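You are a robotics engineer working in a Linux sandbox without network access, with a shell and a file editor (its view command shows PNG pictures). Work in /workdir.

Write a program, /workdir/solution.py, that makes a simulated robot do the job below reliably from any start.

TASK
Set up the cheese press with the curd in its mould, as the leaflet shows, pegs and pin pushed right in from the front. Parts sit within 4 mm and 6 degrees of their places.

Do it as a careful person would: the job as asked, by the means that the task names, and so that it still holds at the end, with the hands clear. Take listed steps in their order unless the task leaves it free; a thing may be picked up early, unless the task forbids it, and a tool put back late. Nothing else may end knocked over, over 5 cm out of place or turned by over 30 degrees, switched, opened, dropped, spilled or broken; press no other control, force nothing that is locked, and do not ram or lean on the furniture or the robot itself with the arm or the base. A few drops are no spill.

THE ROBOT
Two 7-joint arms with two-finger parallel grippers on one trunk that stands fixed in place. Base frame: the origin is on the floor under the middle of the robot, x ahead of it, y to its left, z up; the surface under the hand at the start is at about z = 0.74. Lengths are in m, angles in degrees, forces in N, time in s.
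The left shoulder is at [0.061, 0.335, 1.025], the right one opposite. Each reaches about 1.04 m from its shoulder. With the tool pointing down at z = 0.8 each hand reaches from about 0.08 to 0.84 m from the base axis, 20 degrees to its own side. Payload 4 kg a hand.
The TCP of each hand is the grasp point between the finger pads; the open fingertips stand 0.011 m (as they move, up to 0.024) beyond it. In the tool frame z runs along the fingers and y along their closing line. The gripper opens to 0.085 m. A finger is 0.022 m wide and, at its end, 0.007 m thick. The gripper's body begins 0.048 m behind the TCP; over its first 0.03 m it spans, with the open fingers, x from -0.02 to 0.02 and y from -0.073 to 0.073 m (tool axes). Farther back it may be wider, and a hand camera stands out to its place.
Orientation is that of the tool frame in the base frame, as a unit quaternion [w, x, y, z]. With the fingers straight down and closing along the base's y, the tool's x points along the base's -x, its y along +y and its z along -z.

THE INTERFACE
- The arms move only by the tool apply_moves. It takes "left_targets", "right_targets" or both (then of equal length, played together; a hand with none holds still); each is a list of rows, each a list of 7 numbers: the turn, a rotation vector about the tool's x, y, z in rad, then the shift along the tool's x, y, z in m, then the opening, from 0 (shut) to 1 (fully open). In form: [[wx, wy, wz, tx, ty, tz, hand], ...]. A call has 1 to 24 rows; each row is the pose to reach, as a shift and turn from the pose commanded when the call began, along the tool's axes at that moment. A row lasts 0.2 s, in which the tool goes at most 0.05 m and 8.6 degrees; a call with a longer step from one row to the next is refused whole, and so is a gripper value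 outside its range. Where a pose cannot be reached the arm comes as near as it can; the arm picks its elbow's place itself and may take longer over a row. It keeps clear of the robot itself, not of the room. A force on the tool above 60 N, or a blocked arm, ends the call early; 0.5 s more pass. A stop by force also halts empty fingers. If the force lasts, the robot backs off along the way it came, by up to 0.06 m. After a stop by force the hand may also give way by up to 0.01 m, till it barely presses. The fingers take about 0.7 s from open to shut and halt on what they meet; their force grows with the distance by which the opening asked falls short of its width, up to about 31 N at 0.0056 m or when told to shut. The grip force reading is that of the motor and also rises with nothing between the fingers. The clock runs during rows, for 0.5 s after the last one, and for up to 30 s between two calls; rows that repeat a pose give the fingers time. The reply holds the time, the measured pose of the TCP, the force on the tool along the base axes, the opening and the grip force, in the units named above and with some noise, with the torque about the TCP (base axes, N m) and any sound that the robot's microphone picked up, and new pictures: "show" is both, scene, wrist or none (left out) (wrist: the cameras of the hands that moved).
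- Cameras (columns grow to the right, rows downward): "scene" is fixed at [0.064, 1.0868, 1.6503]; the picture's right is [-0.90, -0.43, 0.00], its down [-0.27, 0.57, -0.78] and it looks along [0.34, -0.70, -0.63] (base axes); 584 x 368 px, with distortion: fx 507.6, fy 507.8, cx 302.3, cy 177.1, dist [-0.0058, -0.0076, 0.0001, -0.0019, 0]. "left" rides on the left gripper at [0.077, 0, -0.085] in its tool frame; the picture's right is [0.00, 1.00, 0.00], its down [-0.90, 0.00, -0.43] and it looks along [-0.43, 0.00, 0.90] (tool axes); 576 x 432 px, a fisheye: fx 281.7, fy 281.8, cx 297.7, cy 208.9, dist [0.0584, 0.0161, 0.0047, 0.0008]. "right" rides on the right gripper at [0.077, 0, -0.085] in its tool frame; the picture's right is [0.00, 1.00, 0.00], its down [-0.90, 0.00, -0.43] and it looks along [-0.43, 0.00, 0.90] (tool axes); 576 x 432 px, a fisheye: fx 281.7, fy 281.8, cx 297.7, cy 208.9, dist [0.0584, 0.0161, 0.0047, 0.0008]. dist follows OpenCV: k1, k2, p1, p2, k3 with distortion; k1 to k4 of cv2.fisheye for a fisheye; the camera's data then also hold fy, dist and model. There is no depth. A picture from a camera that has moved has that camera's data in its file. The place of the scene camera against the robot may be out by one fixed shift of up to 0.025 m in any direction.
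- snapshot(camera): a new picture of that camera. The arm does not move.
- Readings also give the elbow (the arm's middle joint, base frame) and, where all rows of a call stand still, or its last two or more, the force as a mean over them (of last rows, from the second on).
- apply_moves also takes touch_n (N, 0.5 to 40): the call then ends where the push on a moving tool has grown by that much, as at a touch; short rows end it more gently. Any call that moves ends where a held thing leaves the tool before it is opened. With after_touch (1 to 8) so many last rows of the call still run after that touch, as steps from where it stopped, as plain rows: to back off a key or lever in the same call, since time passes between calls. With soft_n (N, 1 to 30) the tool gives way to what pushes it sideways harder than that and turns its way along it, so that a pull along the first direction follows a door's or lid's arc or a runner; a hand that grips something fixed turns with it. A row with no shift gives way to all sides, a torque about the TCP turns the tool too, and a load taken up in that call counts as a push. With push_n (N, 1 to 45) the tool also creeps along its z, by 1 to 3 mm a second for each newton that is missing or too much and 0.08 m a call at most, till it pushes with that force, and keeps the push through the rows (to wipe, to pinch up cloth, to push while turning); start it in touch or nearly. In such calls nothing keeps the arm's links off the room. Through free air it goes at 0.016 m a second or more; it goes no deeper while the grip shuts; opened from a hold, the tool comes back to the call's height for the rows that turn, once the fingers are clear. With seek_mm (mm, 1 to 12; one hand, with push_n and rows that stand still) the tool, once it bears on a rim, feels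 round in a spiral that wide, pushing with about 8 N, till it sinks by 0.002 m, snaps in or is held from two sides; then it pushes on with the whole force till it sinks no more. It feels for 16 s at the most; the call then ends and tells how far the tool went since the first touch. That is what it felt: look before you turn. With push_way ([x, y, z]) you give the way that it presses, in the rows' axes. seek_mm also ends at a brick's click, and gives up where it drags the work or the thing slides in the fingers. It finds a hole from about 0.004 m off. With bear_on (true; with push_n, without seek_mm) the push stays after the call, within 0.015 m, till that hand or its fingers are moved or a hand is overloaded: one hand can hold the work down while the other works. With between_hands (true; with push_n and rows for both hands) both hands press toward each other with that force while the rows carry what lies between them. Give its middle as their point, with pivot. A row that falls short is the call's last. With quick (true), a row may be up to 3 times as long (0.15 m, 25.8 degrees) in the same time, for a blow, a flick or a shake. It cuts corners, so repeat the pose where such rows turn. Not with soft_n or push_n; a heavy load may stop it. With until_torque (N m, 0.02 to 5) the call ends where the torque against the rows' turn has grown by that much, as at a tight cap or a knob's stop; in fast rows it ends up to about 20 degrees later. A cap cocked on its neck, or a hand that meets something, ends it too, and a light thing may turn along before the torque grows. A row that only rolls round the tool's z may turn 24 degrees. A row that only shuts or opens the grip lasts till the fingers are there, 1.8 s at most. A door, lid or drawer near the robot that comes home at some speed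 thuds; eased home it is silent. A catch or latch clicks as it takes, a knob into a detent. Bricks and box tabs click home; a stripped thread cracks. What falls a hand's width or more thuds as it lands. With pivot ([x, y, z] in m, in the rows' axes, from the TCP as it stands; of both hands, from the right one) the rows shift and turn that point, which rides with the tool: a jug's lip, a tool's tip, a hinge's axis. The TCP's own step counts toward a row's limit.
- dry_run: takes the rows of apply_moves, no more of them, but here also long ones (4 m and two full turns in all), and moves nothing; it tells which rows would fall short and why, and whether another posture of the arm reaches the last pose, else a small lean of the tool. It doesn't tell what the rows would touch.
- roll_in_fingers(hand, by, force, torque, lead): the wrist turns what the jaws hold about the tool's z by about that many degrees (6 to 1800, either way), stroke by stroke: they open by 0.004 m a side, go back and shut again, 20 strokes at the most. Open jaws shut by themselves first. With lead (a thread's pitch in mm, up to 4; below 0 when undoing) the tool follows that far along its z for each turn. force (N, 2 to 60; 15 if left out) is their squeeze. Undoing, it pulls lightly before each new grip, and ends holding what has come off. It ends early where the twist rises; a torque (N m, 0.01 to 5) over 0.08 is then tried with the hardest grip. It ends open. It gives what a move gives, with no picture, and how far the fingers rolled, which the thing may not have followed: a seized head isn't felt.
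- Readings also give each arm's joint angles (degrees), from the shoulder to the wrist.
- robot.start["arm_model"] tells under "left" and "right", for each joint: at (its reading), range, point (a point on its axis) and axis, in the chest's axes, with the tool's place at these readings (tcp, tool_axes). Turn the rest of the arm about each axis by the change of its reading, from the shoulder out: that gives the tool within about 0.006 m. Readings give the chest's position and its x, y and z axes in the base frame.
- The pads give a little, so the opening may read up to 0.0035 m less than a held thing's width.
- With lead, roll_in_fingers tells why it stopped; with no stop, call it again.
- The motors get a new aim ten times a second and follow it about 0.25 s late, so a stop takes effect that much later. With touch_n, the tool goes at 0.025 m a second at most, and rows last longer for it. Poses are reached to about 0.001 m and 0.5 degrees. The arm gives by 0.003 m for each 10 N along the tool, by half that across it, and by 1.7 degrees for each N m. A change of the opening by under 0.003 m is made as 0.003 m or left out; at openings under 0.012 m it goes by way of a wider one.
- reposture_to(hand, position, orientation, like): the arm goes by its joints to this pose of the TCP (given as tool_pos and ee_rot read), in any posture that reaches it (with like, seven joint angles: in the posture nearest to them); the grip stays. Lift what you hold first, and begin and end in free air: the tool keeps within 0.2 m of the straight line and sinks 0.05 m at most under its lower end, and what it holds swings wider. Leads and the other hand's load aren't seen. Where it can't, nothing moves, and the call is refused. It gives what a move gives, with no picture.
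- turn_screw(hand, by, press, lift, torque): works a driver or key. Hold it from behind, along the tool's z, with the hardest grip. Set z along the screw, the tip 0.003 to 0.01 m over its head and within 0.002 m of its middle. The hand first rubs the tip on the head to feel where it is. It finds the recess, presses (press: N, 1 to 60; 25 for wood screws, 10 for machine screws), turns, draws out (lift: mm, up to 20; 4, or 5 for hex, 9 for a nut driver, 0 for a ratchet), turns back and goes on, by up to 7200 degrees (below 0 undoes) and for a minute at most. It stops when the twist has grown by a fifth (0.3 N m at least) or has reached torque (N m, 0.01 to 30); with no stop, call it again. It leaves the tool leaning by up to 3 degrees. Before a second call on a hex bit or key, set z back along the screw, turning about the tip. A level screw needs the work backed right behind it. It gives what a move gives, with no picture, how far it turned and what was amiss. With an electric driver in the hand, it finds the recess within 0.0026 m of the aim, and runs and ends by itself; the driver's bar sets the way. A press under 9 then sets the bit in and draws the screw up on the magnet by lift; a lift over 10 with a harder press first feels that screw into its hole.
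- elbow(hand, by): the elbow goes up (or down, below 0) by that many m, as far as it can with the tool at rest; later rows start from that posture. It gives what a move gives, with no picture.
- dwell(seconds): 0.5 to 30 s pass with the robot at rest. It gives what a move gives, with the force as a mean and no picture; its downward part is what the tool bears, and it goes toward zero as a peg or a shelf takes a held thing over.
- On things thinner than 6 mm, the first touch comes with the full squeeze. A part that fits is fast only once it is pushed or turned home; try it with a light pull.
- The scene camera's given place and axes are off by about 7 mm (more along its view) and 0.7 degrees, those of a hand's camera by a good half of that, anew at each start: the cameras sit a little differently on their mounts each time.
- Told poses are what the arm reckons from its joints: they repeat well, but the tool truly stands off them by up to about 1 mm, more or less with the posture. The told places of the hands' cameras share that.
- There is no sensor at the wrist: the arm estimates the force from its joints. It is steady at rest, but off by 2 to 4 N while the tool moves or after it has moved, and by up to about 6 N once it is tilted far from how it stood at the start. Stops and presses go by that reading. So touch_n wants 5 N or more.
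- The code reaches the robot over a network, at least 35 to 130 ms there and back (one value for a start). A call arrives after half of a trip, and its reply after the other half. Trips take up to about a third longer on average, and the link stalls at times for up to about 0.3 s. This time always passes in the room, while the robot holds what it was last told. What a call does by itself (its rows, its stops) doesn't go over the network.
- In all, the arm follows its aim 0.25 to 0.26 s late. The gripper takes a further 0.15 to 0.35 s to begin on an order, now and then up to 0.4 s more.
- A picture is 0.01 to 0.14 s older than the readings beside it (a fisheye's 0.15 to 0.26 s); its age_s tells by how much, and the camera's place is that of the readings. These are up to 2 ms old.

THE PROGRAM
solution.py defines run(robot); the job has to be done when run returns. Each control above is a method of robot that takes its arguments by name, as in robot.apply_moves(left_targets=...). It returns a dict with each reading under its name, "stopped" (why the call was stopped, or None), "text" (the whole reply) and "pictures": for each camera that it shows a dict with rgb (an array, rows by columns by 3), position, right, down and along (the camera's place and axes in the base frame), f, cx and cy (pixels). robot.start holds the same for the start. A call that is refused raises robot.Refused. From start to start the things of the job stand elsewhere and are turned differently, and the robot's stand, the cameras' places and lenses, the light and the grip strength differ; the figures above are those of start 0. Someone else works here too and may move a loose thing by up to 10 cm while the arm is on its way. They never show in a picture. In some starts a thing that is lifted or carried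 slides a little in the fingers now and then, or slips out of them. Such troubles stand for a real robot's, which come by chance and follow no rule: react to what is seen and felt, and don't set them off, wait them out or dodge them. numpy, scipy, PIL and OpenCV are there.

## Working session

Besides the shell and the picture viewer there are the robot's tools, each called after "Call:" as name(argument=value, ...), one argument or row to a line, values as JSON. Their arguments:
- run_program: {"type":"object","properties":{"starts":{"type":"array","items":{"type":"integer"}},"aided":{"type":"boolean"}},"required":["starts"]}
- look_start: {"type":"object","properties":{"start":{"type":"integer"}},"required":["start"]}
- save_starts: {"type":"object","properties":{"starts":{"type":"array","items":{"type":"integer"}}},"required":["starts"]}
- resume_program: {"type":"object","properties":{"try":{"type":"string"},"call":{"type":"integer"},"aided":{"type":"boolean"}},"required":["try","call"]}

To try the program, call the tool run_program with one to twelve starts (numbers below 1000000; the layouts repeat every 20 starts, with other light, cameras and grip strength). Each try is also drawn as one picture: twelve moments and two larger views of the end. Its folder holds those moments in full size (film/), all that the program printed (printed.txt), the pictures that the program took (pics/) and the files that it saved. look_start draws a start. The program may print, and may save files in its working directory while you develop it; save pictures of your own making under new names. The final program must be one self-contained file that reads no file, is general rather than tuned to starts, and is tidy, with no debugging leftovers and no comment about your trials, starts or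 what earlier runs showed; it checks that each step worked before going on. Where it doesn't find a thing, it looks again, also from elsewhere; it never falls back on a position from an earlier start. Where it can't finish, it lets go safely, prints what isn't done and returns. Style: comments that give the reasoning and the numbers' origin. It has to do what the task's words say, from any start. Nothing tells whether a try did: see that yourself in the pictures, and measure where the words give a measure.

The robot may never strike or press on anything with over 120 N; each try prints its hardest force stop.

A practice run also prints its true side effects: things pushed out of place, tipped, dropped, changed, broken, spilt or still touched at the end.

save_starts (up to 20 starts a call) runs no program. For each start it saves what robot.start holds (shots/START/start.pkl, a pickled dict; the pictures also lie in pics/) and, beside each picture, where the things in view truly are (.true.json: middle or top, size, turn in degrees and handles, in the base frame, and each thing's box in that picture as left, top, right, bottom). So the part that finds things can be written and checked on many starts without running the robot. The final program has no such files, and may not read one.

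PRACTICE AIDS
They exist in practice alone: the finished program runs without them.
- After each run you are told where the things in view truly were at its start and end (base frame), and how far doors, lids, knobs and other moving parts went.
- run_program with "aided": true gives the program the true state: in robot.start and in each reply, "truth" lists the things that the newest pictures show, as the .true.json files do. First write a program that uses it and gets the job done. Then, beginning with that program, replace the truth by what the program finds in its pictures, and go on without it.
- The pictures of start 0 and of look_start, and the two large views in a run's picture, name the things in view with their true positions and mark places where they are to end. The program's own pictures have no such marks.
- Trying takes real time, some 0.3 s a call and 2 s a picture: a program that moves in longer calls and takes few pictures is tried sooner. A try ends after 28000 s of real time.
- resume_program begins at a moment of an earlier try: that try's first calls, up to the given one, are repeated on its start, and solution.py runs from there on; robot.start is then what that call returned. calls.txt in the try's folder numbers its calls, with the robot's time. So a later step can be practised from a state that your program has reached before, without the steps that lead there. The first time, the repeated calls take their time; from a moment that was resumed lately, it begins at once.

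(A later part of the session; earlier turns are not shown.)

Call:
run_program(
  starts=[60,61,64,65,66,68,78,79],
)

```text
start 60: the program ran to its end; ended at 886 s after 508 calls; force stops 0; side effects: none; picture: runs/049_start60/film.png
truly, at the start (base frame, m): cheese press frame middle [0.475, 0.019, 0.858], turned -89.0 degrees; whey cup middle [0.323, 0.235, 0.755], turned 8.0 degrees; drip pan middle [0.35, 0.38, 0.748], turned -86.0 degrees; cheese mould middle [0.621, 0.49, 0.765], turned -99.0 degrees; mould liner middle [0.58, 0.265, 0.769], turned 130.0 degrees; curd round middle [0.46, 0.533, 0.757], turned -132.0 degrees; mould follower middle [0.557, -0.198, 0.757], turned -173.0 degrees; guide bar middle [0.361, -0.341, 0.748], turned 98.0 degrees; locking peg middle [0.424, -0.178, 0.747], turned -97.0 degrees; locking peg middle [0.456, -0.222, 0.747], turned -67.0 degrees; plunger middle [0.577, -0.267, 0.781], turned -112.0 degrees; press lever middle [0.32, -0.039, 0.772], turned -96.0 degrees; pivot pin middle [0.51, -0.332, 0.747], turned -120.0 degrees; large press weight middle [0.595, -0.353, 0.748], turned 118.0 degrees; small press weight middle [0.658, -0.124, 0.747], turned -50.0 degrees; curd saucer middle [0.47, 0.305, 0.744], turned -90.0 degrees
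truly, at the end (base frame, m): cheese press frame middle [0.475, 0.019, 0.858], turned -89.0 degrees; whey cup middle [0.414, 0.073, 0.775], turned 9.0 degrees; drip pan middle [0.493, 0.074, 0.802], turned -89.0 degrees; cheese mould middle [0.507, 0.075, 0.823], turned -53.0 degrees; mould liner middle [0.509, 0.075, 0.831], turned 126.0 degrees; mould follower middle [0.508, 0.075, 0.857], turned -173.0 degrees; guide bar middle [0.507, 0.074, 0.908], turned 91.0 degrees; locking peg middle [0.499, -0.001, 0.92], turned -89.0 degrees; locking peg middle [0.496, 0.149, 0.92], turned -89.0 degrees; plunger middle [0.506, 0.074, 0.91], turned -26.0 degrees; press lever middle [0.507, 0.009, 0.981], turned -89.0 degrees; pivot pin middle [0.5, 0.149, 0.962], turned -89.0 degrees; large press weight middle [0.51, -0.122, 0.977], turned -165.0 degrees; small press weight middle [0.51, -0.122, 0.992], turned -35.0 degrees; curd saucer middle [0.47, 0.305, 0.744], turned -90.0 degrees

[whey cup c30 L8] r0 in:0.2 seen(0.2 -0.1 0.1 0 -0.1 0)0.72/0.54 
[drip pan c55 L15] l1 in:-0.1 seen(0.2 0.6 0.4 -0.4 -0.3 0)0.63/0.38 
[mould c80 L22] l0 in:0.3 seen(0.3 -0.5 0 -0.4 0.3 0)0.71/0.17 
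[liner c103 L29] l0 in:4.2 seen(-0.3 0.1 -0.4 -0.3 0 0)0.70/0.85 
[curd c126 L36] l0 in:48.3 seen(0 0 0 0 0 0)0.26/0.08 
[follower c152 L43] r0 in:-1.0 seen(-0.3 -0.1 -0.5 0 0 0)0.71/0.93 
[guide bar c177 L50] r2 in:0.1 seen-NOT(-0.7 0.2 0 0 0 0.1)0.80/0.00 seen(-0.7 0 0.2 -0.1 0.2 0.1)0.74/0.84 
[left peg c209 L59] l2 hold[ 88.3 -41. ]1deg F[ 2.5 -1.3 45.2] push:-0.8 frame(-0.1 0.3 0.1 0 0 0) seen(0.4 0.1 -0.1 0 -0.1 0)0.62/0.51 
[right peg c262 L67] l0 L69SLID(0 0 -2.0 0 -0.1 0.1)0.60 hold[142.9 -41.2]20deg F[ 2.9  0.6 43.8] push:-0.2 frame(-0.1 0.1 -0.1 0 0 0) seen(-0.9 -0.4 0.4 0 0 -0.1)0.66/0.62 
[plunger c314 L75] r0 in:-0.5 seen(0.4 -3.1 -0.2 2.6 0 -0.3)0.65/0.61 r8 in:-0.6 seen(-0.1 0.3 -0.4 -0.3 0 0)0.63/0.79 
[lever c363 L88] l0 in:1.3 seen(-0.3 0 -0.1 -0.1 0.1 0)0.74/0.53 
[pivot pin c387 L95] l2 L97SLID(-0.1 0.1 -0.7 0.3 0 0.5)0.56 hold[ 45.6 -54.1]37deg F[ 6.4  2.5 41.2] push:0.1 frame(0.1 0.1 0.1 0 0 0) seen(-0.3 -0.2 -0.4 0 -3.6 -1.9)0.62/0.65 seen(0 0.4 -0.9 0 -0.1 0.3)0.75/0.70 
[large weight c459 L106] r0 in:0.1 seen(0 0.7 0 -0.1 0.2 0)0.75/0.59 
[small weight c484 L113] r0 in:1.9 seen(-0.5 0.7 0 -0.1 -0.2 0)0.62/0.70 The press is set up.

[end call 508 1323s]

start 61: the program ran to its end; ended at 911 s after 522 calls; force stops 0; side effects: none; picture: runs/049_start61/film.png
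truly, at the start (base frame, m): cheese press frame middle [0.536, 0.017, 0.858], turned -89.0 degrees; whey cup middle [0.631, 0.275, 0.755], turned -14.0 degrees; drip pan middle [0.502, 0.503, 0.748], turned -127.0 degrees; cheese mould middle [0.669, 0.383, 0.765], turned -143.0 degrees; mould liner middle [0.398, 0.309, 0.769], turned -48.0 degrees; curd round middle [0.72, 0.147, 0.757], turned 126.0 degrees; mould follower middle [0.604, -0.247, 0.757], turned -95.0 degrees; guide bar middle [0.445, -0.276, 0.748], turned 92.0 degrees; locking peg middle [0.519, -0.213, 0.747], turned -103.0 degrees; locking peg middle [0.523, -0.31, 0.747], turned -102.0 degrees; plunger middle [0.665, -0.349, 0.781], turned -56.0 degrees; press lever middle [0.335, -0.252, 0.772], turned -93.0 degrees; pivot pin middle [0.543, -0.347, 0.747], turned -89.0 degrees; large press weight middle [0.554, -0.409, 0.748], turned 25.0 degrees; small press weight middle [0.699, -0.216, 0.747], turned -124.0 degrees; curd saucer middle [0.52, 0.255, 0.744], turned -90.0 degrees
truly, at the end (base frame, m): cheese press frame middle [0.536, 0.017, 0.858], turned -89.0 degrees; whey cup middle [0.476, 0.07, 0.775], turned -89.0 degrees; drip pan middle [0.554, 0.073, 0.802], turned -89.0 degrees; cheese mould middle [0.568, 0.073, 0.823], turned -98.0 degrees; mould liner middle [0.568, 0.075, 0.831], turned -47.0 degrees; mould follower middle [0.568, 0.075, 0.857], turned -125.0 degrees; guide bar middle [0.568, 0.073, 0.908], turned 91.0 degrees; locking peg middle [0.561, -0.003, 0.92], turned -89.0 degrees; locking peg middle [0.558, 0.147, 0.92], turned -89.0 degrees; plunger middle [0.569, 0.073, 0.91], turned 133.0 degrees; press lever middle [0.571, 0.007, 0.981], turned -88.0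 degrees; pivot pin middle [0.562, 0.147, 0.963], turned -88.0 degrees; large press weight middle [0.575, -0.123, 0.977], turned -49.0 degrees; small press weight middle [0.575, -0.123, 0.992], turned -120.0 degrees

[whey cup c30 L8] l0 in:0.1 seen(-0.5 0.5 -0.3 0 0.1 0)0.69/0.65 
[drip pan c53 L15] l1 in:0.7 seen(0.1 0.1 0.6 -0.3 -0.2 -0.1)0.63/0.39 
[mould c77 L22] l0 in:0.3 seen(0 0.1 0 -0.5 0.4 0)0.78/0.14 
[liner c100 L29] l0 in:4.3 seen(-0.3 -0.6 -0.4 0.1 0 0)0.74/0.82 
[curd c124 L36] l2 L40hold(0.1 0 0.2 0.1 -0.2 0)0.43 L41hold(0.1 0 0.2 0 -0.2 0)0.41 in:47.0 seen(0 0 0 0 0 0)0.27/0.07 
[follower c152 L44] r0 in:0.1 seen(0.5 0 -0.2 0.1 0.1 0)0.76/0.94 
[guide bar c177 L51] r2 in:0.0 seen-NOT(0 -0.2 0.2 0 0 -0.3)0.78/0.00 seen(0.2 -0.1 0.5 -0.3 0.3 -0.3)0.63/0.76 
[left peg c208 L60] l2 hold[ 90.1 -40.2]1deg F[ 2.6 -1.7 44.2] push:-0.8 frame(-0.2 0.4 -0.1 0 0 -0.1) seen(1.4 0 -0.2 0 0 0)0.69/0.41 
[right peg c260 L68] l1 hold[143.3 -40. ]21deg F[ 3.5  0.4 45. ] push:-1.0 frame(-0.1 -0.4 -0.1 0 0 0.1) seen(-1.7 -0.3 0.2 0 -0.1 0.1)0.54/0.70 
[plunger c310 L76] r0 in:-0.3 seen(-0.2 1.0 0.4 0.2 0 0)0.66/0.69 l11 in:-0.9 seen(0 -0.2 -0.1 0.2 0 0)0.56/0.90 
[lever c361 L89] l0 in:1.1 seen(-0.1 0.3 0.1 -0.1 0.2 -0.1)0.69/0.62 
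[pivot pin c383 L96] l4 L98hold(0.2 0.1 0.1 0.1 0 -0.1)0.38 hold[ 44.7 -55. ]38deg F[ 2.8 -1.6 45.5] push-NOT:29.5 frame(0.3 0 0 0 0 0) hold[ 45.  -54.8]38deg F[ 2.8 -1.6 45.5] push-NOT:29.4 frame(-0.3 -0.2 -0.2 0 0 0) hold[ 44.9 -55. ]38deg F[ 2.8 -1.6 45.5] push-NOT:29.2 frame(0.2 0.2 0.1 0 0 0) hold[ 45.  -55.2]38deg F[ 2.8 -1.6 45.5] push:0.2 frame(-0.1 0.2 -0.1 0 0 0) seen(-1.2 -0.7 0.3 0 0 0.1)0.69/0.78 
[large weight c469 L109] r0 UNWINDl[ 82. -27.  82.]>[-16.   5.  18.] in:0.6 seen(-0.3 0.1 -0.2 0.2 0.3 0)0.74/0.48 
[small weight c498 L117] r0 in:1.2 seen(0 -0.3 0.2 0.1 -0.2 0)0.64/0.76 The press is set up.

[end call 522 1380s]

start 64: the program ran to its end; ended at 1033 s after 578 calls; force stops 0; side effects: none; picture: runs/049_start64/film.png
truly, at the start (base frame, m): cheese press frame middle [0.492, -0.09, 0.858], turned -87.0 degrees; whey cup middle [0.358, 0.209, 0.755], turned -12.0 degrees; drip pan middle [0.414, 0.392, 0.748], turned -150.0 degrees; cheese mould middle [0.565, 0.337, 0.765], turned -62.0 degrees; mould liner middle [0.629, 0.213, 0.769], turned 78.0 degrees; curd round middle [0.723, 0.047, 0.757], turned -17.0 degrees; mould follower middle [0.652, -0.108, 0.757], turned 75.0 degrees; guide bar middle [0.382, -0.438, 0.748], turned 91.0 degrees; locking peg middle [0.335, -0.242, 0.747], turned -102.0 degrees; locking peg middle [0.499, -0.32, 0.747], turned -115.0 degrees; plunger middle [0.562, -0.317, 0.781], turned -77.0 degrees; press lever middle [0.315, -0.051, 0.772], turned 104.0 degrees; pivot pin middle [0.487, -0.436, 0.747], turned -114.0 degrees; large press weight middle [0.659, -0.43, 0.748], turned -135.0 degrees; small press weight middle [0.589, -0.574, 0.747], turned 35.0 degrees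; curd saucer middle [0.47, 0.205, 0.744], turned -90.0 degrees
truly, at the end (base frame, m): cheese press frame middle [0.492, -0.09, 0.858], turned -87.0 degrees; whey cup middle [0.43, -0.038, 0.775], turned -10.0 degrees; drip pan middle [0.508, -0.034, 0.802], turned -87.0 degrees; cheese mould middle [0.523, -0.034, 0.823], turned -14.0 degrees; mould liner middle [0.523, -0.033, 0.831], turned 81.0 degrees; mould follower middle [0.523, -0.032, 0.857], turned 48.0 degrees; guide bar middle [0.522, -0.033, 0.908], turned 93.0 degrees; locking peg middle [0.517, -0.109, 0.92], turned -87.0 degrees; locking peg middle [0.509, 0.041, 0.92], turned -87.0 degrees; plunger middle [0.522, -0.033, 0.91], turned 66.0 degrees; press lever middle [0.525, -0.099, 0.981], turned -87.0 degrees; pivot pin middle [0.513, 0.041, 0.962], turned -87.0 degrees; large press weight middle [0.533, -0.229, 0.977], turned 154.0 degrees; small press weight middle [0.532, -0.23, 0.992], turned 39.0 degrees

[whey cup c30 L8] r0 in:-0.1 seen(-0.1 -0.8 0 0 0.1 0)0.74/0.55 
[drip pan c55 L15] l1 in:0.1 seen(0.5 0.4 0 -0.2 -0.2 -0.2)0.64/0.41 
[mould c81 L22] l0 in:0.4 seen(-0.9 0 0.1 -0.3 0.2 0)0.73/0.20 
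[liner c104 L29] l0 in:4.7 seen(-0.3 -0.3 -0.5 0 0 0)0.70/0.87 
[curd c128 L36] l2 in:46.5 seen(0 0 0 0 0 0)0.34/0.04 
[follower c153 L43] r0 in:0.0 seen(0.5 -0.2 -0.2 0.2 0.3 0)0.75/0.95 
[guide bar c177 L50] r2 Trying again: the fingers didn't get round the guide bar.
r0 in:0.0 seen-NOT(-0.1 0.1 0.3 0 0.2 0)0.82/0.00 seen(0.1 0.1 0 0 0.1 0.1)0.73/0.82 
[left peg c215 L62] l2 hold[ 90.2 -41.8]1deg F[ 1.8 -0.9 44.8] push:-0.6 frame(-0.2 0.5 0.1 0 0 -0.1) seen(-1.6 -0.2 0.6 0 0.1 0.1)0.62/0.64 
[right peg c269 L70] l1 hold[142.9 -39.8]20deg F[ 2.2  1.  45.3] push:-1.1 frame(0.2 0 -0.1 0 0 0) seen(0.2 0 -0.3 0 0 0)0.63/0.61 
[plunger c324 L78] l0 in:-0.2 seen(0.1 -0.4 -0.5 0.1 0 0)0.68/0.73 l10 in:-0.8 seen(-1.3 0.1 -0.4 0.1 -1.2 0)0.65/0.63 
[lever c371 L91] r0 in:-0.0 seen(0.2 0.2 0 0.6 0.2 0.4)0.73/0.82 
[pivot pin c397 L98] r0 L100hold(-0.2 0.1 -0.2 0 -0.1 0.3)0.39 Trying again: the left hand can't hold the press down.
in:0.2 seen(0.6 0.2 0.1 0 0 -0.6)0.73/0.47 l0 hold[ 45.5 -72. ]1deg F[ 4.7 -2.5 44.6] push:-0.3 frame(-0.1 0 0.1 0 0 0) seen(4.2 0.3 -3.7 0 -3.4 0.8)0.73/0.67 seen(0 0.5 -0.8 0 -0.1 0)0.72/0.66 
[large weight c529 L118] r0 in:0.2 seen(0.3 -0.7 0 0.1 0.1 0)0.73/0.47 
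[small weight c554 L125] r0 in:1.7 seen(-0.3 -0.4 0.3 0.1 -0.4 0)0.61/0.78 The press is set up.

[end call 578 1532s]

start 65: the program ran to its end; ended at 1086 s after 593 calls; force stops 0; side effects: none; picture: runs/049_start65/film.png
truly, at the start (base frame, m): cheese press frame middle [0.497, 0.056, 0.858], turned -90.0 degrees; whey cup middle [0.31, 0.264, 0.755], turned 59.0 degrees; drip pan middle [0.394, 0.449, 0.748], turned -118.0 degrees; cheese mould middle [0.618, 0.533, 0.765], turned 11.0 degrees; mould liner middle [0.681, 0.158, 0.769], turned -56.0 degrees; curd round middle [0.61, 0.296, 0.757], turned 74.0 degrees; mould follower middle [0.591, -0.196, 0.757], turned 55.0 degrees; guide bar middle [0.403, -0.429, 0.748], turned -174.0 degrees; locking peg middle [0.494, -0.149, 0.747], turned -97.0 degrees; locking peg middle [0.458, -0.261, 0.747], turned -63.0 degrees; plunger middle [0.506, -0.315, 0.781], turned -96.0 degrees; press lever middle [0.329, 0.026, 0.772], turned -90.0 degrees; pivot pin middle [0.579, -0.319, 0.747], turned -76.0 degrees; large press weight middle [0.66, -0.055, 0.748], turned 55.0 degrees; small press weight middle [0.363, -0.198, 0.747], turned -75.0 degrees; curd saucer middle [0.47, 0.305, 0.744], turned -90.0 degrees
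truly, at the end (base frame, m): cheese press frame middle [0.498, 0.056, 0.858], turned -90.0 degrees; whey cup middle [0.438, 0.111, 0.775], turned 59.0 degrees; drip pan middle [0.517, 0.112, 0.802], turned -90.0 degrees; cheese mould middle [0.531, 0.112, 0.823], turned 55.0 degrees; mould liner middle [0.53, 0.112, 0.831], turned 138.0 degrees; mould follower middle [0.531, 0.113, 0.857], turned 26.0 degrees; guide bar middle [0.531, 0.11, 0.908], turned 90.0 degrees; locking peg middle [0.522, 0.186, 0.92], turned -90.0 degrees; locking peg middle [0.522, 0.035, 0.92], turned -90.0 degrees; plunger middle [0.53, 0.111, 0.91], turned 81.0 degrees; press lever middle [0.531, 0.045, 0.981], turned -90.0 degrees; pivot pin middle [0.526, 0.185, 0.962], turned -90.0 degrees; large press weight middle [0.531, -0.085, 0.977], turned -20.0 degrees; small press weight middle [0.531, -0.086, 0.992], turned -90.0 degrees; curd saucer middle [0.47, 0.305, 0.744], turned -90.0 degrees

[whey cup c30 L8] r0 in:0.0 seen(0 -0.4 0.2 -0.1 0 0)0.76/0.55 
[drip pan c55 L15] l1 in:-0.2 seen(-0.4 0.7 0 0 -0.2 -0.2)0.64/0.39 
[mould c81 L22] l0 in:0.4 seen(-0.1 0.1 0.1 -0.1 0.1 0)0.68/0.15 
[liner c104 L29] l0 L31hold(0.1 0.1 0 0.1 -0.1 0)0.05 Trying again: the liner has slipped out of the fingers.
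SEARCH@L32 found[700.   42.4 772.1]tilt86 l4 L40hold(0 -0.1 -0.1 0 0 0)0.41 in:1.0 seen(0.3 0.4 0 0 0 0)0.65/0.74 l0 in:2.8 seen(0.4 0 -0.1 0.2 0.4 0)0.71/0.78 
[curd c174 L49] l0 L52SLID(0 -0.1 2.1 -0.2 -0.1 0)0.43 L53hold(0 -0.1 0 -0.2 -0.1 0)0.44 L54hold(0 -0.1 -0.1 -0.2 0 0)0.44 in:45.4 seen(0 0 0 0 0 0)0.22/0.00 
[follower c198 L56] r0 in:0.2 seen(-0.2 -0.9 0.2 -0.1 0 0)0.72/0.92 
[guide bar c223 L63] r2 L68SLID(1.1 0 -0.5 0 -8.5 -0.2)0.72 in-NOT:60.5 L70SLID(1.1 0 0.2 0 -9.3 -0.1)0.70 in-NOT:61.4 in:1.2 seen-NOT(-0.3 -0.3 0.2 0.1 0 0)0.76/0.00 seen(-0.4 -0.4 0.1 1.1 0 0.1)0.62/0.81 
[left peg c269 L76] l1 hold[ 91.  -40.4]2deg F[ 2.  -2.  44.7] push:-0.7 frame(-0.2 0.2 0.1 0 0 -0.1) seen(-1.5 0.2 0.5 0 0 0.1)0.62/0.65 
[right peg c324 L85] l1 hold[142.9 -39.9]21deg F[ 1.9 -1.2 44.3] push:-0.5 frame(0.3 -0.2 0.1 0 0 0) seen(0 -0.2 -0.2 0 0 0)0.63/0.74 
[plunger c377 L93] l3 L96hold(-0.4 0 0.2 0 -0.4 0)0.44 in:1.2 seen(0.1 0.3 0.7 -0.4 0 0)0.65/0.78 r11 L102hold(-0.3 0.3 -0.4 0.1 0.3 0.2)0.37 L103hold(-0.3 0.3 -0.3 0.1 0.2 0.2)0.36 L104hold(-0.3 0.4 -0.3 0.2 0.2 0.3)0.36 in:-0.7 seen(-0.6 -0.2 -0.3 0.2 -0.8 0)0.69/0.89 
[lever c425 L106] l0 in:0.3 seen(0.7 0.2 0.2 0.2 0.2 0.2)0.74/0.57 
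[pivot pin c449 L113] r11 in:-0.0 seen(0.4 0.3 -0.2 0 0 0.5)0.63/0.29 l2 L121SLID(0 0 -1.7 -0.1 0 -0.2)0.57 L123hold(0 0 0 0 0 0)0.35 hold[ 45.1 -48.4]22deg F[ 5.2 -2.7 44.4] push:-0.1 frame(-0.1 0.4 0.1 0 0 0) seen(1.8 -0.3 -1.1 0 -4.1 -1.5)0.60/0.64 seen(0.2 0 -1.2 0 -0.3 -0.3)0.66/0.68 
[large weight c544 L130] r0 in:0.4 seen(0.6 -0.9 0.4 0.1 0.1 0)0.74/0.55 
[small weight c569 L137] r1 in:0.5 seen(-0.5 -0.5 -0.2 0 -0.3 0)0.61/0.78 The press is set up.

[end call 593 1510s]

start 66: the program ran to its end; ended at 1745 s after 928 calls; force stops 0; side effects: none; picture: runs/049_start66/film.png
truly, at the start (base frame, m): cheese press frame middle [0.481, 0.103, 0.858], turned -91.0 degrees; whey cup middle [0.353, 0.329, 0.755], turned 164.0 degrees; drip pan middle [0.448, 0.548, 0.748], turned -15.0 degrees; cheese mould middle [0.61, 0.48, 0.765], turned 98.0 degrees; mould liner middle [0.737, 0.274, 0.769], turned 119.0 degrees; curd round middle [0.725, 0.165, 0.757], turned 80.0 degrees; mould follower middle [0.622, -0.363, 0.757], turned 2.0 degrees; guide bar middle [0.35, -0.288, 0.748], turned 47.0 degrees; locking peg middle [0.579, -0.102, 0.747], turned -53.0 degrees; locking peg middle [0.454, -0.165, 0.747], turned -96.0 degrees; plunger middle [0.511, -0.24, 0.781], turned -82.0 degrees; press lever middle [0.342, 0.11, 0.772], turned -87.0 degrees; pivot pin middle [0.608, -0.259, 0.747], turned -86.0 degrees; large press weight middle [0.479, -0.366, 0.748], turned 155.0 degrees; small press weight middle [0.663, -0.077, 0.747], turned 32.0 degrees; curd saucer middle [0.47, 0.355, 0.744], turned -90.0 degrees
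truly, at the end (base frame, m): cheese press frame middle [0.481, 0.103, 0.858], turned -91.0 degrees; whey cup middle [0.422, 0.159, 0.775], turned 133.0 degrees; drip pan middle [0.499, 0.159, 0.802], turned -91.0 degrees; cheese mould middle [0.515, 0.157, 0.823], turned 54.0 degrees; mould liner middle [0.516, 0.157, 0.831], turned 133.0 degrees; mould follower middle [0.514, 0.158, 0.857], turned 15.0 degrees; guide bar middle [0.515, 0.157, 0.908], turned -91.0 degrees; locking peg middle [0.505, 0.082, 0.92], turned -91.0 degrees; locking peg middle [0.507, 0.232, 0.92], turned -91.0 degrees; plunger middle [0.516, 0.157, 0.91], turned -13.0 degrees; press lever middle [0.513, 0.092, 0.981], turned -91.0 degrees; pivot pin middle [0.511, 0.232, 0.962], turned -91.0 degrees; large press weight middle [0.511, -0.038, 0.977], turned -131.0 degrees; small press weight middle [0.511, -0.039, 0.992], turned 30.0 degrees; curd saucer middle [0.47, 0.355, 0.744], turned -90.0 degrees
ld thing left the tool; the commanded pose is now the measured one.
L61hold(0 0 0 0 0 0)0.00 Trying again: the left peg has slipped out of the fingers.
SEARCH@L62 Trying again: the left peg is nowhere to be seen.
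SEARCH@L82 Trying again: the left peg is nowhere to be seen.
SEARCH@L103 Trying again: the left peg is nowhere to be seen.
SEARCH@L123 found[421.4  28.8 765.7]tilt0 l2 L140SLID(0.1 0 -1.7 0 0 -0.1)0.58 hold[ 89.7 -41.2]1deg F[ 3.8 -2.6 44.6] push:-0.4 frame(-0.3 0.1 -0.1 0 0 0) seen(1.0 -0.1 -0.5 0 -0.1 0)0.66/0.34 
[right peg c550 L146] l2 L148hold(0 0 0 0.1 0 0.1)0.42 Trying again: the left arm was stopped on its way: stopped in row 5 (left hand): the held thing left the tool; the commanded pose is now the measured one.
L149hold(0 0 0 0 0 0)0.00 Trying again: the right peg has slipped out of the fingers.
SEARCH@L150 found[587.1 -86.9 747. ]tilt0 l2 L156hold(-0.3 -0.1 -0.2 -0.2 0.1 -0.3)0.44 hold[141.3 -37.2]20deg F[ 3.4 -3.5 44.1] push:-0.1 frame(0 0.5 -0.2 0 0 0.1) seen(1.5 -0.3 -0.5 0 0 0)0.71/0.51 
[plunger c637 L162] l0 in:0.1 seen(-0.3 -0.7 0.8 1.1 0 -0.1)0.73/0.72 r11 Trying again: the right arm was stopped on its way: stopped in row 8 (right hand): the held thing left the tool; the commanded pose is now the measured one.
L171hold(0.3 0 0.3 0 -0.2 0)0.13 Trying again: the plunger has slipped out of the fingers.
SEARCH@L172 seen(5.5 -5.0 -5.7 5.8 5.1 0)0.41/0.76 found[ 445.9 -356.   752.3]tilt84 r11 L183hold(0 -0.4 -0.1 -0.2 0 -0.2)0.27 L184hold(-0.4 0 -0.5 0 0.4 0)0.27 L185hold(-0.4 0 -0.5 0 0.4 0)0.28 in-NOT:49.3 L186hold(-0.4 0 -0.5 0 0.4 0)0.27 L187hold(-0.4 -0.1 -0.4 0 0.3 0)0.27 in-NOT:49.3 L188hold(-0.4 0.1 -0.5 0 0.4 0)0.29 L189hold(-0.4 0 -0.4 0 0.3 0)0.28 in-NOT:49.2 L190hold(-0.4 0.1 -0.4 0 0.4 0)0.28 L191hold(-0.4 -0.1 -0.4 0 0.3 0)0.27 in-NOT:49.6 L192hold(-0.4 0 -0.4 0 0.4 0)0.28 L193hold(-0.4 0 -0.4 0 0.4 0)0.28 in-NOT:49.5 Trying again: the plunger doesn't go in.
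L194hold(-0.3 0 -0.4 0 0.3 0)0.27 in:0.7 seen(-0.3 -0.4 -2.6 0 0 0)0.68/0.56 r9 UNWINDr[-161.  -12. -112.]>[-22.   5.  12.] in:-1.0 seen(0 -0.1 -0.2 0.1 0 0)0.53/0.83 
[lever c790 L205] r2 in:0.4 seen(0.5 0 0.2 -0.4 0.1 -0.4)0.71/0.50 
[pivot pin c812 L212] l2 hold[ 45.5 -49.7]21deg F[ 2.2 -1.2 44.1] push:-0.7 frame(-0.1 0.3 0.1 0 0 0.1) seen(1.1 0.4 -1.1 0 -3.9 -0.8)0.58/0.58 
[large weight c878 L221] r0 in:0.2 seen(-0.4 0.2 -0.1 -0.1 0.2 0)0.75/0.64 
[small weight c904 L228] r0 in:2.0 seen(-0.3 0.3 0.4 0 -0.4 0)0.62/0.72 The press is set up.

[end call 928 2236s]

start 68: the program ran to its end; ended at 1360 s after 749 calls; force stops 0; side effects: none; picture: runs/049_start68/film.png
truly, at the start (base frame, m): cheese press frame middle [0.43, 0.006, 0.858], turned -94.0 degrees; whey cup middle [0.298, 0.324, 0.755], turned -49.0 degrees; drip pan middle [0.313, 0.456, 0.748], turned 164.0 degrees; cheese mould middle [0.501, 0.439, 0.765], turned -174.0 degrees; mould liner middle [0.518, 0.319, 0.769], turned -99.0 degrees; curd round middle [0.653, 0.082, 0.757], turned -132.0 degrees; mould follower middle [0.553, -0.246, 0.757], turned -97.0 degrees; guide bar middle [0.392, -0.483, 0.748], turned -107.0 degrees; locking peg middle [0.453, -0.203, 0.747], turned -111.0 degrees; locking peg middle [0.355, -0.291, 0.747], turned -104.0 degrees; plunger middle [0.446, -0.335, 0.781], turned -91.0 degrees; press lever middle [0.277, -0.082, 0.772], turned -95.0 degrees; pivot pin middle [0.506, -0.368, 0.747], turned -107.0 degrees; large press weight middle [0.589, -0.339, 0.748], turned 169.0 degrees; small press weight middle [0.358, -0.227, 0.747], turned -100.0 degrees; curd saucer middle [0.42, 0.255, 0.744], turned -90.0 degrees
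truly, at the end (base frame, m): cheese press frame middle [0.43, 0.006, 0.858], turned -94.0 degrees; whey cup middle [0.375, 0.065, 0.775], turned -113.0 degrees; drip pan middle [0.452, 0.06, 0.802], turned -95.0 degrees; cheese mould middle [0.465, 0.06, 0.823], turned -131.0 degrees; mould liner middle [0.464, 0.061, 0.831], turned -62.0 degrees; curd round middle [0.462, 0.062, 0.823], turned -136.0 degrees; mould follower middle [0.465, 0.06, 0.857], turned -74.0 degrees; guide bar middle [0.467, 0.059, 0.908], turned -94.0 degrees; locking peg middle [0.463, 0.134, 0.92], turned -94.0 degrees; locking peg middle [0.453, -0.016, 0.92], turned -94.0 degrees; plunger middle [0.467, 0.059, 0.91], turned 104.0 degrees; press lever middle [0.462, -0.007, 0.981], turned -94.0 degrees; pivot pin middle [0.467, 0.134, 0.963], turned -95.0 degrees; large press weight middle [0.452, -0.137, 0.977], turned 86.0 degrees; small press weight middle [0.452, -0.138, 0.992], turned -109.0 degrees

[whey cup c30 L8] r2 in:-0.1 seen(0.4 0.2 -0.2 0 0.1 0)0.69/0.79 
[drip pan c55 L15] l4 in:-0.5 seen(-0.5 -3.6 -0.3 0 0 -0.1)0.63/0.34 l1 L24SLID(-0.7 0.1 12.5 0.4 0.3 -0.4)0.52 L27SLID(-0.5 0 -2.1 0.2 0.3 -0.2)0.57 in:0.5 seen(0.1 0.5 0.4 0.3 -0.4 -0.3)0.64/0.34 
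[mould c104 L29] l0 in-NOT:4.1 in:3.9 seen(0.5 -0.7 2.7 -2.0 1.9 0)0.70/0.16 seen(1.0 -0.8 2.6 -2.2 1.9 0)0.78/0.28 r0 L45hold(-0.2 -0.2 0 -0.1 0.1 0)0.33 in:3.1 seen(-0.2 -1.9 2.9 -2.2 2.1 0)0.71/0.15 seen(0 -1.8 2.7 -2.3 2.0 0)0.66/0.28 r0 in:3.5 seen(-1.1 -1.1 2.5 -2.1 2.2 0)0.73/0.16 
[liner c197 L56] l0 in:4.1 seen(0.2 -1.0 0 0.3 0.1 0)0.71/0.80 
[curd c223 L63] l0 in:48.1 seen(0 0 0 0 0 0)0.26/0.09 
[follower c247 L70] r0 in:-0.3 seen(-0.4 0.8 -0.4 -0.5 -0.2 0)0.71/0.94 
[guide bar c272 L77] r0 L80SLID(-0.3 -0.1 4.7 -0.2 0.2 0.1)0.67 in:0.3 seen-NOT(-0.5 0.2 0.1 0 0 -0.1)0.73/0.00 seen(-0.4 0.3 0.1 -0.3 0 0)0.69/0.75 
[left peg c306 L86] l1 hold[ 90.8 -38.8]1deg F[ 1.  -1.3 43.7] push:-0.4 frame(0.1 -0.2 0 0 0 0) seen(-0.5 0 0.7 0 0 0)0.65/0.70 
[right peg c360 L94] l1 hold[142.3 -36. ]20deg F[ 1.5 -0.7 45. ] push:-1.3 frame(0.2 -0.1 -0.1 0 0 0) seen(-0.6 -0.2 0.7 0 0 0.1)0.65/0.73 
[plunger c413 L102] l3 L105hold(-0.4 0 0.1 0 -0.4 0)0.34 in:0.5 seen(0 0.3 -0.6 0.2 0 0)0.68/0.73 l9 in-NOT:47.1 in-NOT:47.1 L117hold(0.1 0.1 0.1 0.1 -0.1 0.1)0.40 in-NOT:4.0 in-NOT:47.0 in-NOT:47.0 Trying again: the plunger doesn't go in.
L123hold(0.2 0.1 0.3 0.1 -0.2 0.1)0.43 L124hold(-0.1 0 0 0 0.1 0)0.44 in:0.7 seen(-0.1 0.3 -1.6 0.4 0 0)0.71/0.29 l9 in:-0.7 seen(0 0 -0.3 -0.1 -0.1 0)0.65/0.86 
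[lever c514 L133] l0 in:0.5 seen(-0.6 0.2 -0.2 0 0.2 -0.4)0.76/0.38 
[pivot pin c536 L140] l2 Trying again: the left arm was stopped on its way: stopped in row 10 (left hand): the held thing left the tool; the commanded pose is now the measured one.
L143hold(0 0 0 0 0 0)0.00 Trying again: the pivot pin has slipped out of the fingers.
SEARCH@L144 found[ 419.8 -400.8  769.3]tilt90 r8 Trying again: the right hand can't get at the pivot pin.
r0 Trying again: the left hand can't hold the press down.
in:0.7 seen(0.2 0.5 0.1 0 0 0.1)0.68/0.44 l7 hold[ 44.8 -48.2]21deg F[ 3.8 -2.9 44. ] push:-0.4 frame(0.1 0.3 -0.4 0 0 0) seen(0.6 0.6 -0.6 0 0.3 -0.1)0.67/0.86 
[large weight c696 L166] r0 in:0.9 seen(-0.1 -0.3 0.1 0.1 0.1 0)0.76/0.43 
[small weight c723 L174] r1 in:0.2 seen(-0.3 0.2 -0.3 -0.2 0.1 0)0.62/0.73 Not fitted: mould, liner.

[end call 749 1991s]

start 78: the program ran to its end; ended at 944 s after 534 calls; force stops 0; side effects: none; picture: runs/049_start78/film.png
truly, at the start (base frame, m): cheese press frame middle [0.427, -0.004, 0.858], turned -88.0 degrees; whey cup middle [0.324, 0.234, 0.755], turned -118.0 degrees; drip pan middle [0.375, 0.362, 0.748], turned -88.0 degrees; cheese mould middle [0.577, 0.352, 0.765], turned 68.0 degrees; mould liner middle [0.675, 0.004, 0.769], turned -155.0 degrees; curd round middle [0.482, 0.507, 0.757], turned 124.0 degrees; mould follower middle [0.317, -0.249, 0.757], turned -179.0 degrees; guide bar middle [0.267, -0.399, 0.748], turned 81.0 degrees; locking peg middle [0.435, -0.239, 0.747], turned -76.0 degrees; locking peg middle [0.499, -0.336, 0.747], turned -88.0 degrees; plunger middle [0.577, -0.317, 0.781], turned -118.0 degrees; press lever middle [0.264, -0.025, 0.772], turned -82.0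 degrees; pivot pin middle [0.446, -0.385, 0.747], turned -117.0 degrees; large press weight middle [0.501, -0.458, 0.748], turned 143.0 degrees; small press weight middle [0.562, -0.223, 0.747], turned 76.0 degrees; curd saucer middle [0.42, 0.255, 0.744], turned -90.0 degrees
truly, at the end (base frame, m): cheese press frame middle [0.428, -0.004, 0.858], turned -88.0 degrees; whey cup middle [0.368, 0.05, 0.775], turned -116.0 degrees; drip pan middle [0.444, 0.052, 0.802], turned -89.0 degrees; cheese mould middle [0.459, 0.053, 0.823], turned 114.0 degrees; mould liner middle [0.46, 0.054, 0.831], turned -90.0 degrees; mould follower middle [0.46, 0.054, 0.857], turned -178.0 degrees; guide bar middle [0.459, 0.053, 0.908], turned -88.0 degrees; locking peg middle [0.448, 0.127, 0.92], turned -88.0 degrees; locking peg middle [0.452, -0.023, 0.92], turned -88.0 degrees; plunger middle [0.46, 0.053, 0.91], turned 44.0 degrees; press lever middle [0.461, -0.014, 0.981], turned -88.0 degrees; pivot pin middle [0.452, 0.126, 0.962], turned -88.0 degrees; large press weight middle [0.465, -0.145, 0.977], turned -140.0 degrees; small press weight middle [0.465, -0.145, 0.992], turned 78.0 degrees

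[whey cup c30 L8] r0 in:-0.1 seen(-1.0 -0.4 0 0.2 -0.1 0)0.73/0.60 
[drip pan c55 L15] l1 in:0.4 seen(-0.2 -0.2 0.2 -0.3 -0.4 -0.2)0.64/0.37 
[mould c80 L22] l0 in:-0.0 seen(-0.6 -0.4 0 -0.5 0.2 0)0.67/0.16 
[liner c103 L29] r2 L32hold(-1.0 -0.1 -0.4 -0.1 0.9 0)0.55 L33hold(-0.9 0 -0.4 -0.1 0.9 0)0.52 L34SLID(-0.8 0 -1.2 -0.1 0.8 0)0.54 in:4.1 seen(1.1 -0.1 0 -0.2 0 0)0.78/0.82 
[curd c128 L36] l0 in:47.1 seen(0 0 0 0 0 0)0.19/0.10 
[follower c155 L43] l0 in:-0.9 seen(-0.2 0.4 -0.1 0.1 0 0)0.66/0.92 
[guide bar c178 L50] l2 in:0.5 seen-NOT(0.2 -0.4 0.3 0.1 0.1 -0.1)0.80/0.00 seen(0.4 -0.5 0.4 0.3 0.2 -0.1)0.71/0.74 
[left peg c209 L59] l2 L61hold(-0.4 0 -0.3 0 0.1 -0.1)0.41 L63hold(-0.4 0 -0.3 -0.1 0.2 -0.1)0.40 hold[ 90.6 -40.3]1deg F[ 1.7 -2.1 44. ] push:-0.9 frame(0.1 -0.1 -0.1 0 0 -0.1) seen(0.3 0 0.2 0 0 0)0.64/0.70 
[right peg c260 L67] l2 L69SLID(0 0 -3.1 -0.1 0.1 -0.1)0.53 hold[142.6 -37.2]20deg F[ 2.3  2.1 44.7] push:0.8 frame(-0.3 0.5 0.3 0 0 0.1) seen(0.9 -0.1 -0.4 0 0 0)0.70/0.68 
[plunger c315 L75] l0 in:0.0 seen(-0.1 -0.3 0.3 -0.4 0 0)0.65/0.65 l8 L86hold(-0.1 0.1 0.2 0 0.1 0)0.44 in:-1.0 seen(-0.4 0.4 -0.6 -0.1 -0.7 0)0.58/0.66 
[lever c361 L88] r0 in:-0.5 seen(0.1 0.6 0.1 0.5 0.4 -0.1)0.77/0.88 
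[pivot pin c386 L95] l2 Trying again: the fingers didn't get round the pivot pin.
l2 hold[ 90.2 -71.5]1deg F[ 2.9 -2.  45.8] push-NOT:33.7 frame(0 0 -0.4 0 0 0) hold[ 90.2 -71.5]1deg F[ 2.9 -2.  45.8] push-NOT:29.5 frame(0 0.1 0.2 0 0 0) hold[ 90.3 -71.6]1deg F[ 2.9 -2.  45.8] push:-0.5 frame(0 0.1 0.1 0 0 0) seen(0.6 0.1 -0.6 0 -3.8 -2.0)0.65/0.50 seen(0 0.4 -1.1 0 -0.2 0)0.66/0.62 
[large weight c485 L111] r0 in:0.2 seen(0.6 -0.1 -0.6 -0.1 0.6 0)0.76/0.54 
[small weight c510 L118] r0 in:-0.1 seen(-0.1 0.7 -0.2 -0.2 -0.1 0)0.68/0.68 The press is set up.

[end call 534 1421s]

start 79: the program ran to its end; ended at 897 s after 518 calls; force stops 0; side effects: none; picture: runs/049_start79/film.png
truly, at the start (base frame, m): 
truly, at the end (base frame, m): cheese press frame middle [0.509, 0.097, 0.858], turned -90.0 degrees; whey cup middle [0.449, 0.152, 0.775], turned 16.0 degrees; drip pan middle [0.526, 0.152, 0.802], turned -90.0 degrees; cheese mould middle [0.542, 0.153, 0.823], turned 104.0 degrees; mould liner middle [0.542, 0.152, 0.831], turned -56.0 degrees; mould follower middle [0.541, 0.152, 0.857], turned -28.0 degrees; guide bar middle [0.542, 0.152, 0.908], turned -90.0 degrees; locking peg middle [0.533, 0.227, 0.92], turned -90.0 degrees; locking peg middle [0.533, 0.077, 0.92], turned -90.0 degrees; plunger middle [0.542, 0.152, 0.91], turned 82.0 degrees; press lever middle [0.542, 0.087, 0.981], turned -90.0 degrees; pivot pin middle [0.536, 0.227, 0.962], turned -90.0 degrees; large press weight middle [0.543, -0.044, 0.977], turned 2.0 degrees; small press weight middle [0.542, -0.043, 0.992], turned 176.0 degrees; curd saucer middle [0.47, 0.355, 0.744], turned -90.0 degrees

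[whey cup c30 L8] l0 in:0.1 seen(-0.1 0 0 0 -0.1 0)0.67/0.56 
[drip pan c53 L15] l0 in:-0.1 seen(1.5 0.9 -0.4 0 0 -0.9)0.63/0.58 l1 in:-0.1 seen(0.1 -0.2 0 -0.1 -0.4 -0.1)0.66/0.39 
[mould c98 L28] l0 in:0.2 seen(0.5 -0.4 0 0.2 -0.1 0)0.74/0.19 
[liner c121 L35] l0 in:3.7 seen(-0.6 -0.1 -0.4 0.2 -0.1 0)0.70/0.85 
[curd c145 L42] l0 in:47.2 seen(0 0 0 0 0 0)0.28/0.01 
[follower c169 L49] l1 in:-1.1 seen(-0.2 0.5 0.3 -0.3 -0.2 0)0.67/0.88 
[guide bar c192 L56] l2 in:0.0 seen(-0.8 -0.3 0.4 0 -0.1 -0.2)0.79/0.62 
[left peg c217 L63] l2 hold[ 92.  -40.7]1deg F[ 1.8 -2.7 44.7] push:-0.5 frame(-0.2 0.3 0.2 0 0 -0.1) seen(1.4 0 -0.3 0 0.1 0)0.64/0.54 
[right peg c269 L71] l2 hold[142.8 -41. ]21deg F[ 2.   0.4 44.1] push:-1.1 frame(0 0.3 0.1 0 0 0) seen(-0.4 -0.3 0.5 0 0.2 0)0.62/0.62 
[plunger c324 L79] l0 L82SLID(0 -0.1 1.2 0 0.2 0)0.68 in:-0.2 seen(0.3 2.9 -1.0 -2.7 0 0.3)0.74/0.66 r11 in:0.0 seen(0 -0.1 0.1 0.1 -0.1 0)0.56/0.92 
[lever c373 L92] r2 in:0.7 seen(-0.3 -0.7 0.3 -0.2 0 0.3)0.72/0.73 
[pivot pin c395 L99] l2 hold[ 46.1 -49.4]22deg F[ 5.7 -0.6 43.8] push:-0.3 frame(-0.1 0.1 0 0 0 0) seen(3.1 0 -0.9 0 -4.8 -1.4)0.64/0.69 seen(0.5 0.3 -1.0 0 0.4 0)0.68/0.67 
[large weight c469 L110] r0 in:0.5 seen(-0.3 -0.5 -0.3 0.1 0.1 0)0.74/0.48 
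[small weight c494 L117] r0 in:1.4 seen(0.3 0 0.6 0.1 -0.3 0)0.54/0.80 The press is set up.

[end call 518 1308s]
```

```bash
cd /workdir; export OMP_NUM_THREADS=1 OPENBLAS_NUM_THREADS=1 PYTHONPATH=$PYTHONPATH:/workdir:/workdir/tmp; cat lg.py; python3 lg.py 049_start68 | sed -n 14,60p
```

```text
"""python3 lg.py RUN [idx ...] [-s scale] [-b] : list looks or draw overlays (after state; -b before) to tmp/a.png"""
from off import *
from prog import *
ALL={k.name:k for k in [FRAME,SAUCER,LEAFLET]+STEPS}
def folder(r): return sorted(glob.glob(f'/workdir/runs/{r}*'))[0] if not str(r).startswith('/') else r
def load_log(r):
    D=pickle.load(open(folder(r)+'/log.pkl','rb'))
    for p in list(D['start']['pictures'].values())+[e['pic'] for e in D['log']]: p['rgb']=cv2.imdecode(p['rgb'],1)
    return D
def restore(f,s):
    f.things={ALL[n]:Body(ALL[n].shape,T.copy(),None,ALL[n]) for n,(T,p) in s['things'].items()}
    hands={a.side:a.hand for a in f.arms}
    for n,(T,p) in s['things'].items(): f.things[ALL[n]].parent=hands.get(p) or (f.things[ALL[p]] if p else None)
    for a in f.arms:
        d=s['arms'][a.side]; a.mount.T,a.hand.T,a.aim,a.opening,a.width=d['mount'],d['hand'],d['aim'],d['opening'],d['width']
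        a.hold=d.get('hold')
        a.held=d['held'] and f.things[ALL[d['held']]]
        if d['held']=='curd': a.held.shape=curd_shape(a.width)
        if d['grasp']: a.grasp=Grasp.__new__(Grasp); a.grasp.__dict__.update(d['grasp'])
def fitter(D): return Fitter(types.SimpleNamespace(start=D['start']))
def view_of(f,e):
    a=f.arms[e['side']=='right']; keep=a.hand.T,a.width; a.read(e['reply']); v=View(e['pic'],a); a.hand.T,a.width=keep; return v
def at_look(D,i,when='before'):
    f=fitter(D); e=D['log'][i]; restore(f,e[when]); return f,f.arms[e['side']=='right'],view_of(f,e)
if __name__=='__main__':
    args=sys.argv[1:]; scale=1; when='after'; crop=None; raw=False
    if '-s' in args: k=args.index('-s'); scale=float(args[k+1]); del args[k:k+2]
    if '-c' in args: k=args.index('-c'); crop=list(map(int,args[k+1].split(','))); del args[k:k+2]
    if '-b' in args: args.remove('-b'); when='before'
    if '-r' in args: args.remove('-r'); raw=True
    D=load_log(args[0])
    if len(args)==1:
        last=None
        for i,e in enumerate(D['log']):
            if e['step']!=last: print(f"\n{e['step']}:",end=' '); last=e['step']
            print(f"{i}{e['side'][0]}@{e['call']}:{e['who'].split('<')[0]}",end=' ')
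        print()
    else:
        ims=[]
        for i in map(int,args[1:]):
            f,a,v=at_look(D,i,when); bs=f.bodies()
            im=overlay(v,[] if raw else bs,bs,scale,[(0,0,255) if b is a.held else (0,255,0) for b in bs])
            if crop: im=im[int(crop[1]*scale):int(crop[3]*scale),int(crop[0]*scale):int(crop[2]*scale)].copy()
            cv2.putText(im,f"{i} {D['log'][i]['who'].split('<')[0]}",(4,14),0,0.5,(255,255,0),1); ims.append(im)
        grid(ims,max(1,min(len(ims),int(1800/ims[0].shape[1]))),'/workdir/tmp/a.png')
def residuals(v,bodies,others,scale=2,gain=6,reach=3):
    im=(np.clip(cv2.resize(v.rgb[:,:,::-1],None,fx=scale,fy=scale,interpolation=cv2.INTER_CUBIC)/255.,0,1)**0.7*255).astype(np.uint8)
    for b in bodies:
        _,uv,n=v.edges_of(b,others)
        if not len(uv): continue
        off,con=v.search(uv,n,reach)
        for p,d,o,c in zip(uv,n,off,con):
            q=(p+0.5)*scale-0.5; col=(0,255,0) if c>6 else (0,200,255) if c>3 else (255,0,0)
            cv2.circle(im,tuple(np.round(q).astype(int)),1,col,-1)
            if c>3: cv2.line(im,tuple(np.round(q).astype(int)),tuple(np.round(q+d*o*scale*gain).astype(int)),(0,0,255),1)
    return im
pivot pin: 140l@542:hover 141l@545:take 142l@549:take 143l@552:set_down 144r@558:look_at 145r@561:look_at 146r@564:look_at 147r@567:look_at 148r@571:hover 149r@575:hover 150r@578:take 151r@582:take 152r@587:sight 153r@615:set_down 154r@619:sight 155r@622:sight 156r@625:confirm 157l@633:hover 158l@636:take 159l@640:take 160l@644:sight 161l@655:sight 162l@667:push_in 163l@677:push_in 164l@689:push_in 165l@696:confirm 
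large weight: 166r@702:hover 167r@704:hover 168r@707:take 169r@711:take 170r@714:sight 171r@716:sight 172r@720:sight 173r@723:confirm 
small weight: 174r@727:hover 175r@730:take 176r@734:take 177r@737:sight 178r@739:sight 179r@741:sight 180r@744:sight 181r@747:confirm 
```

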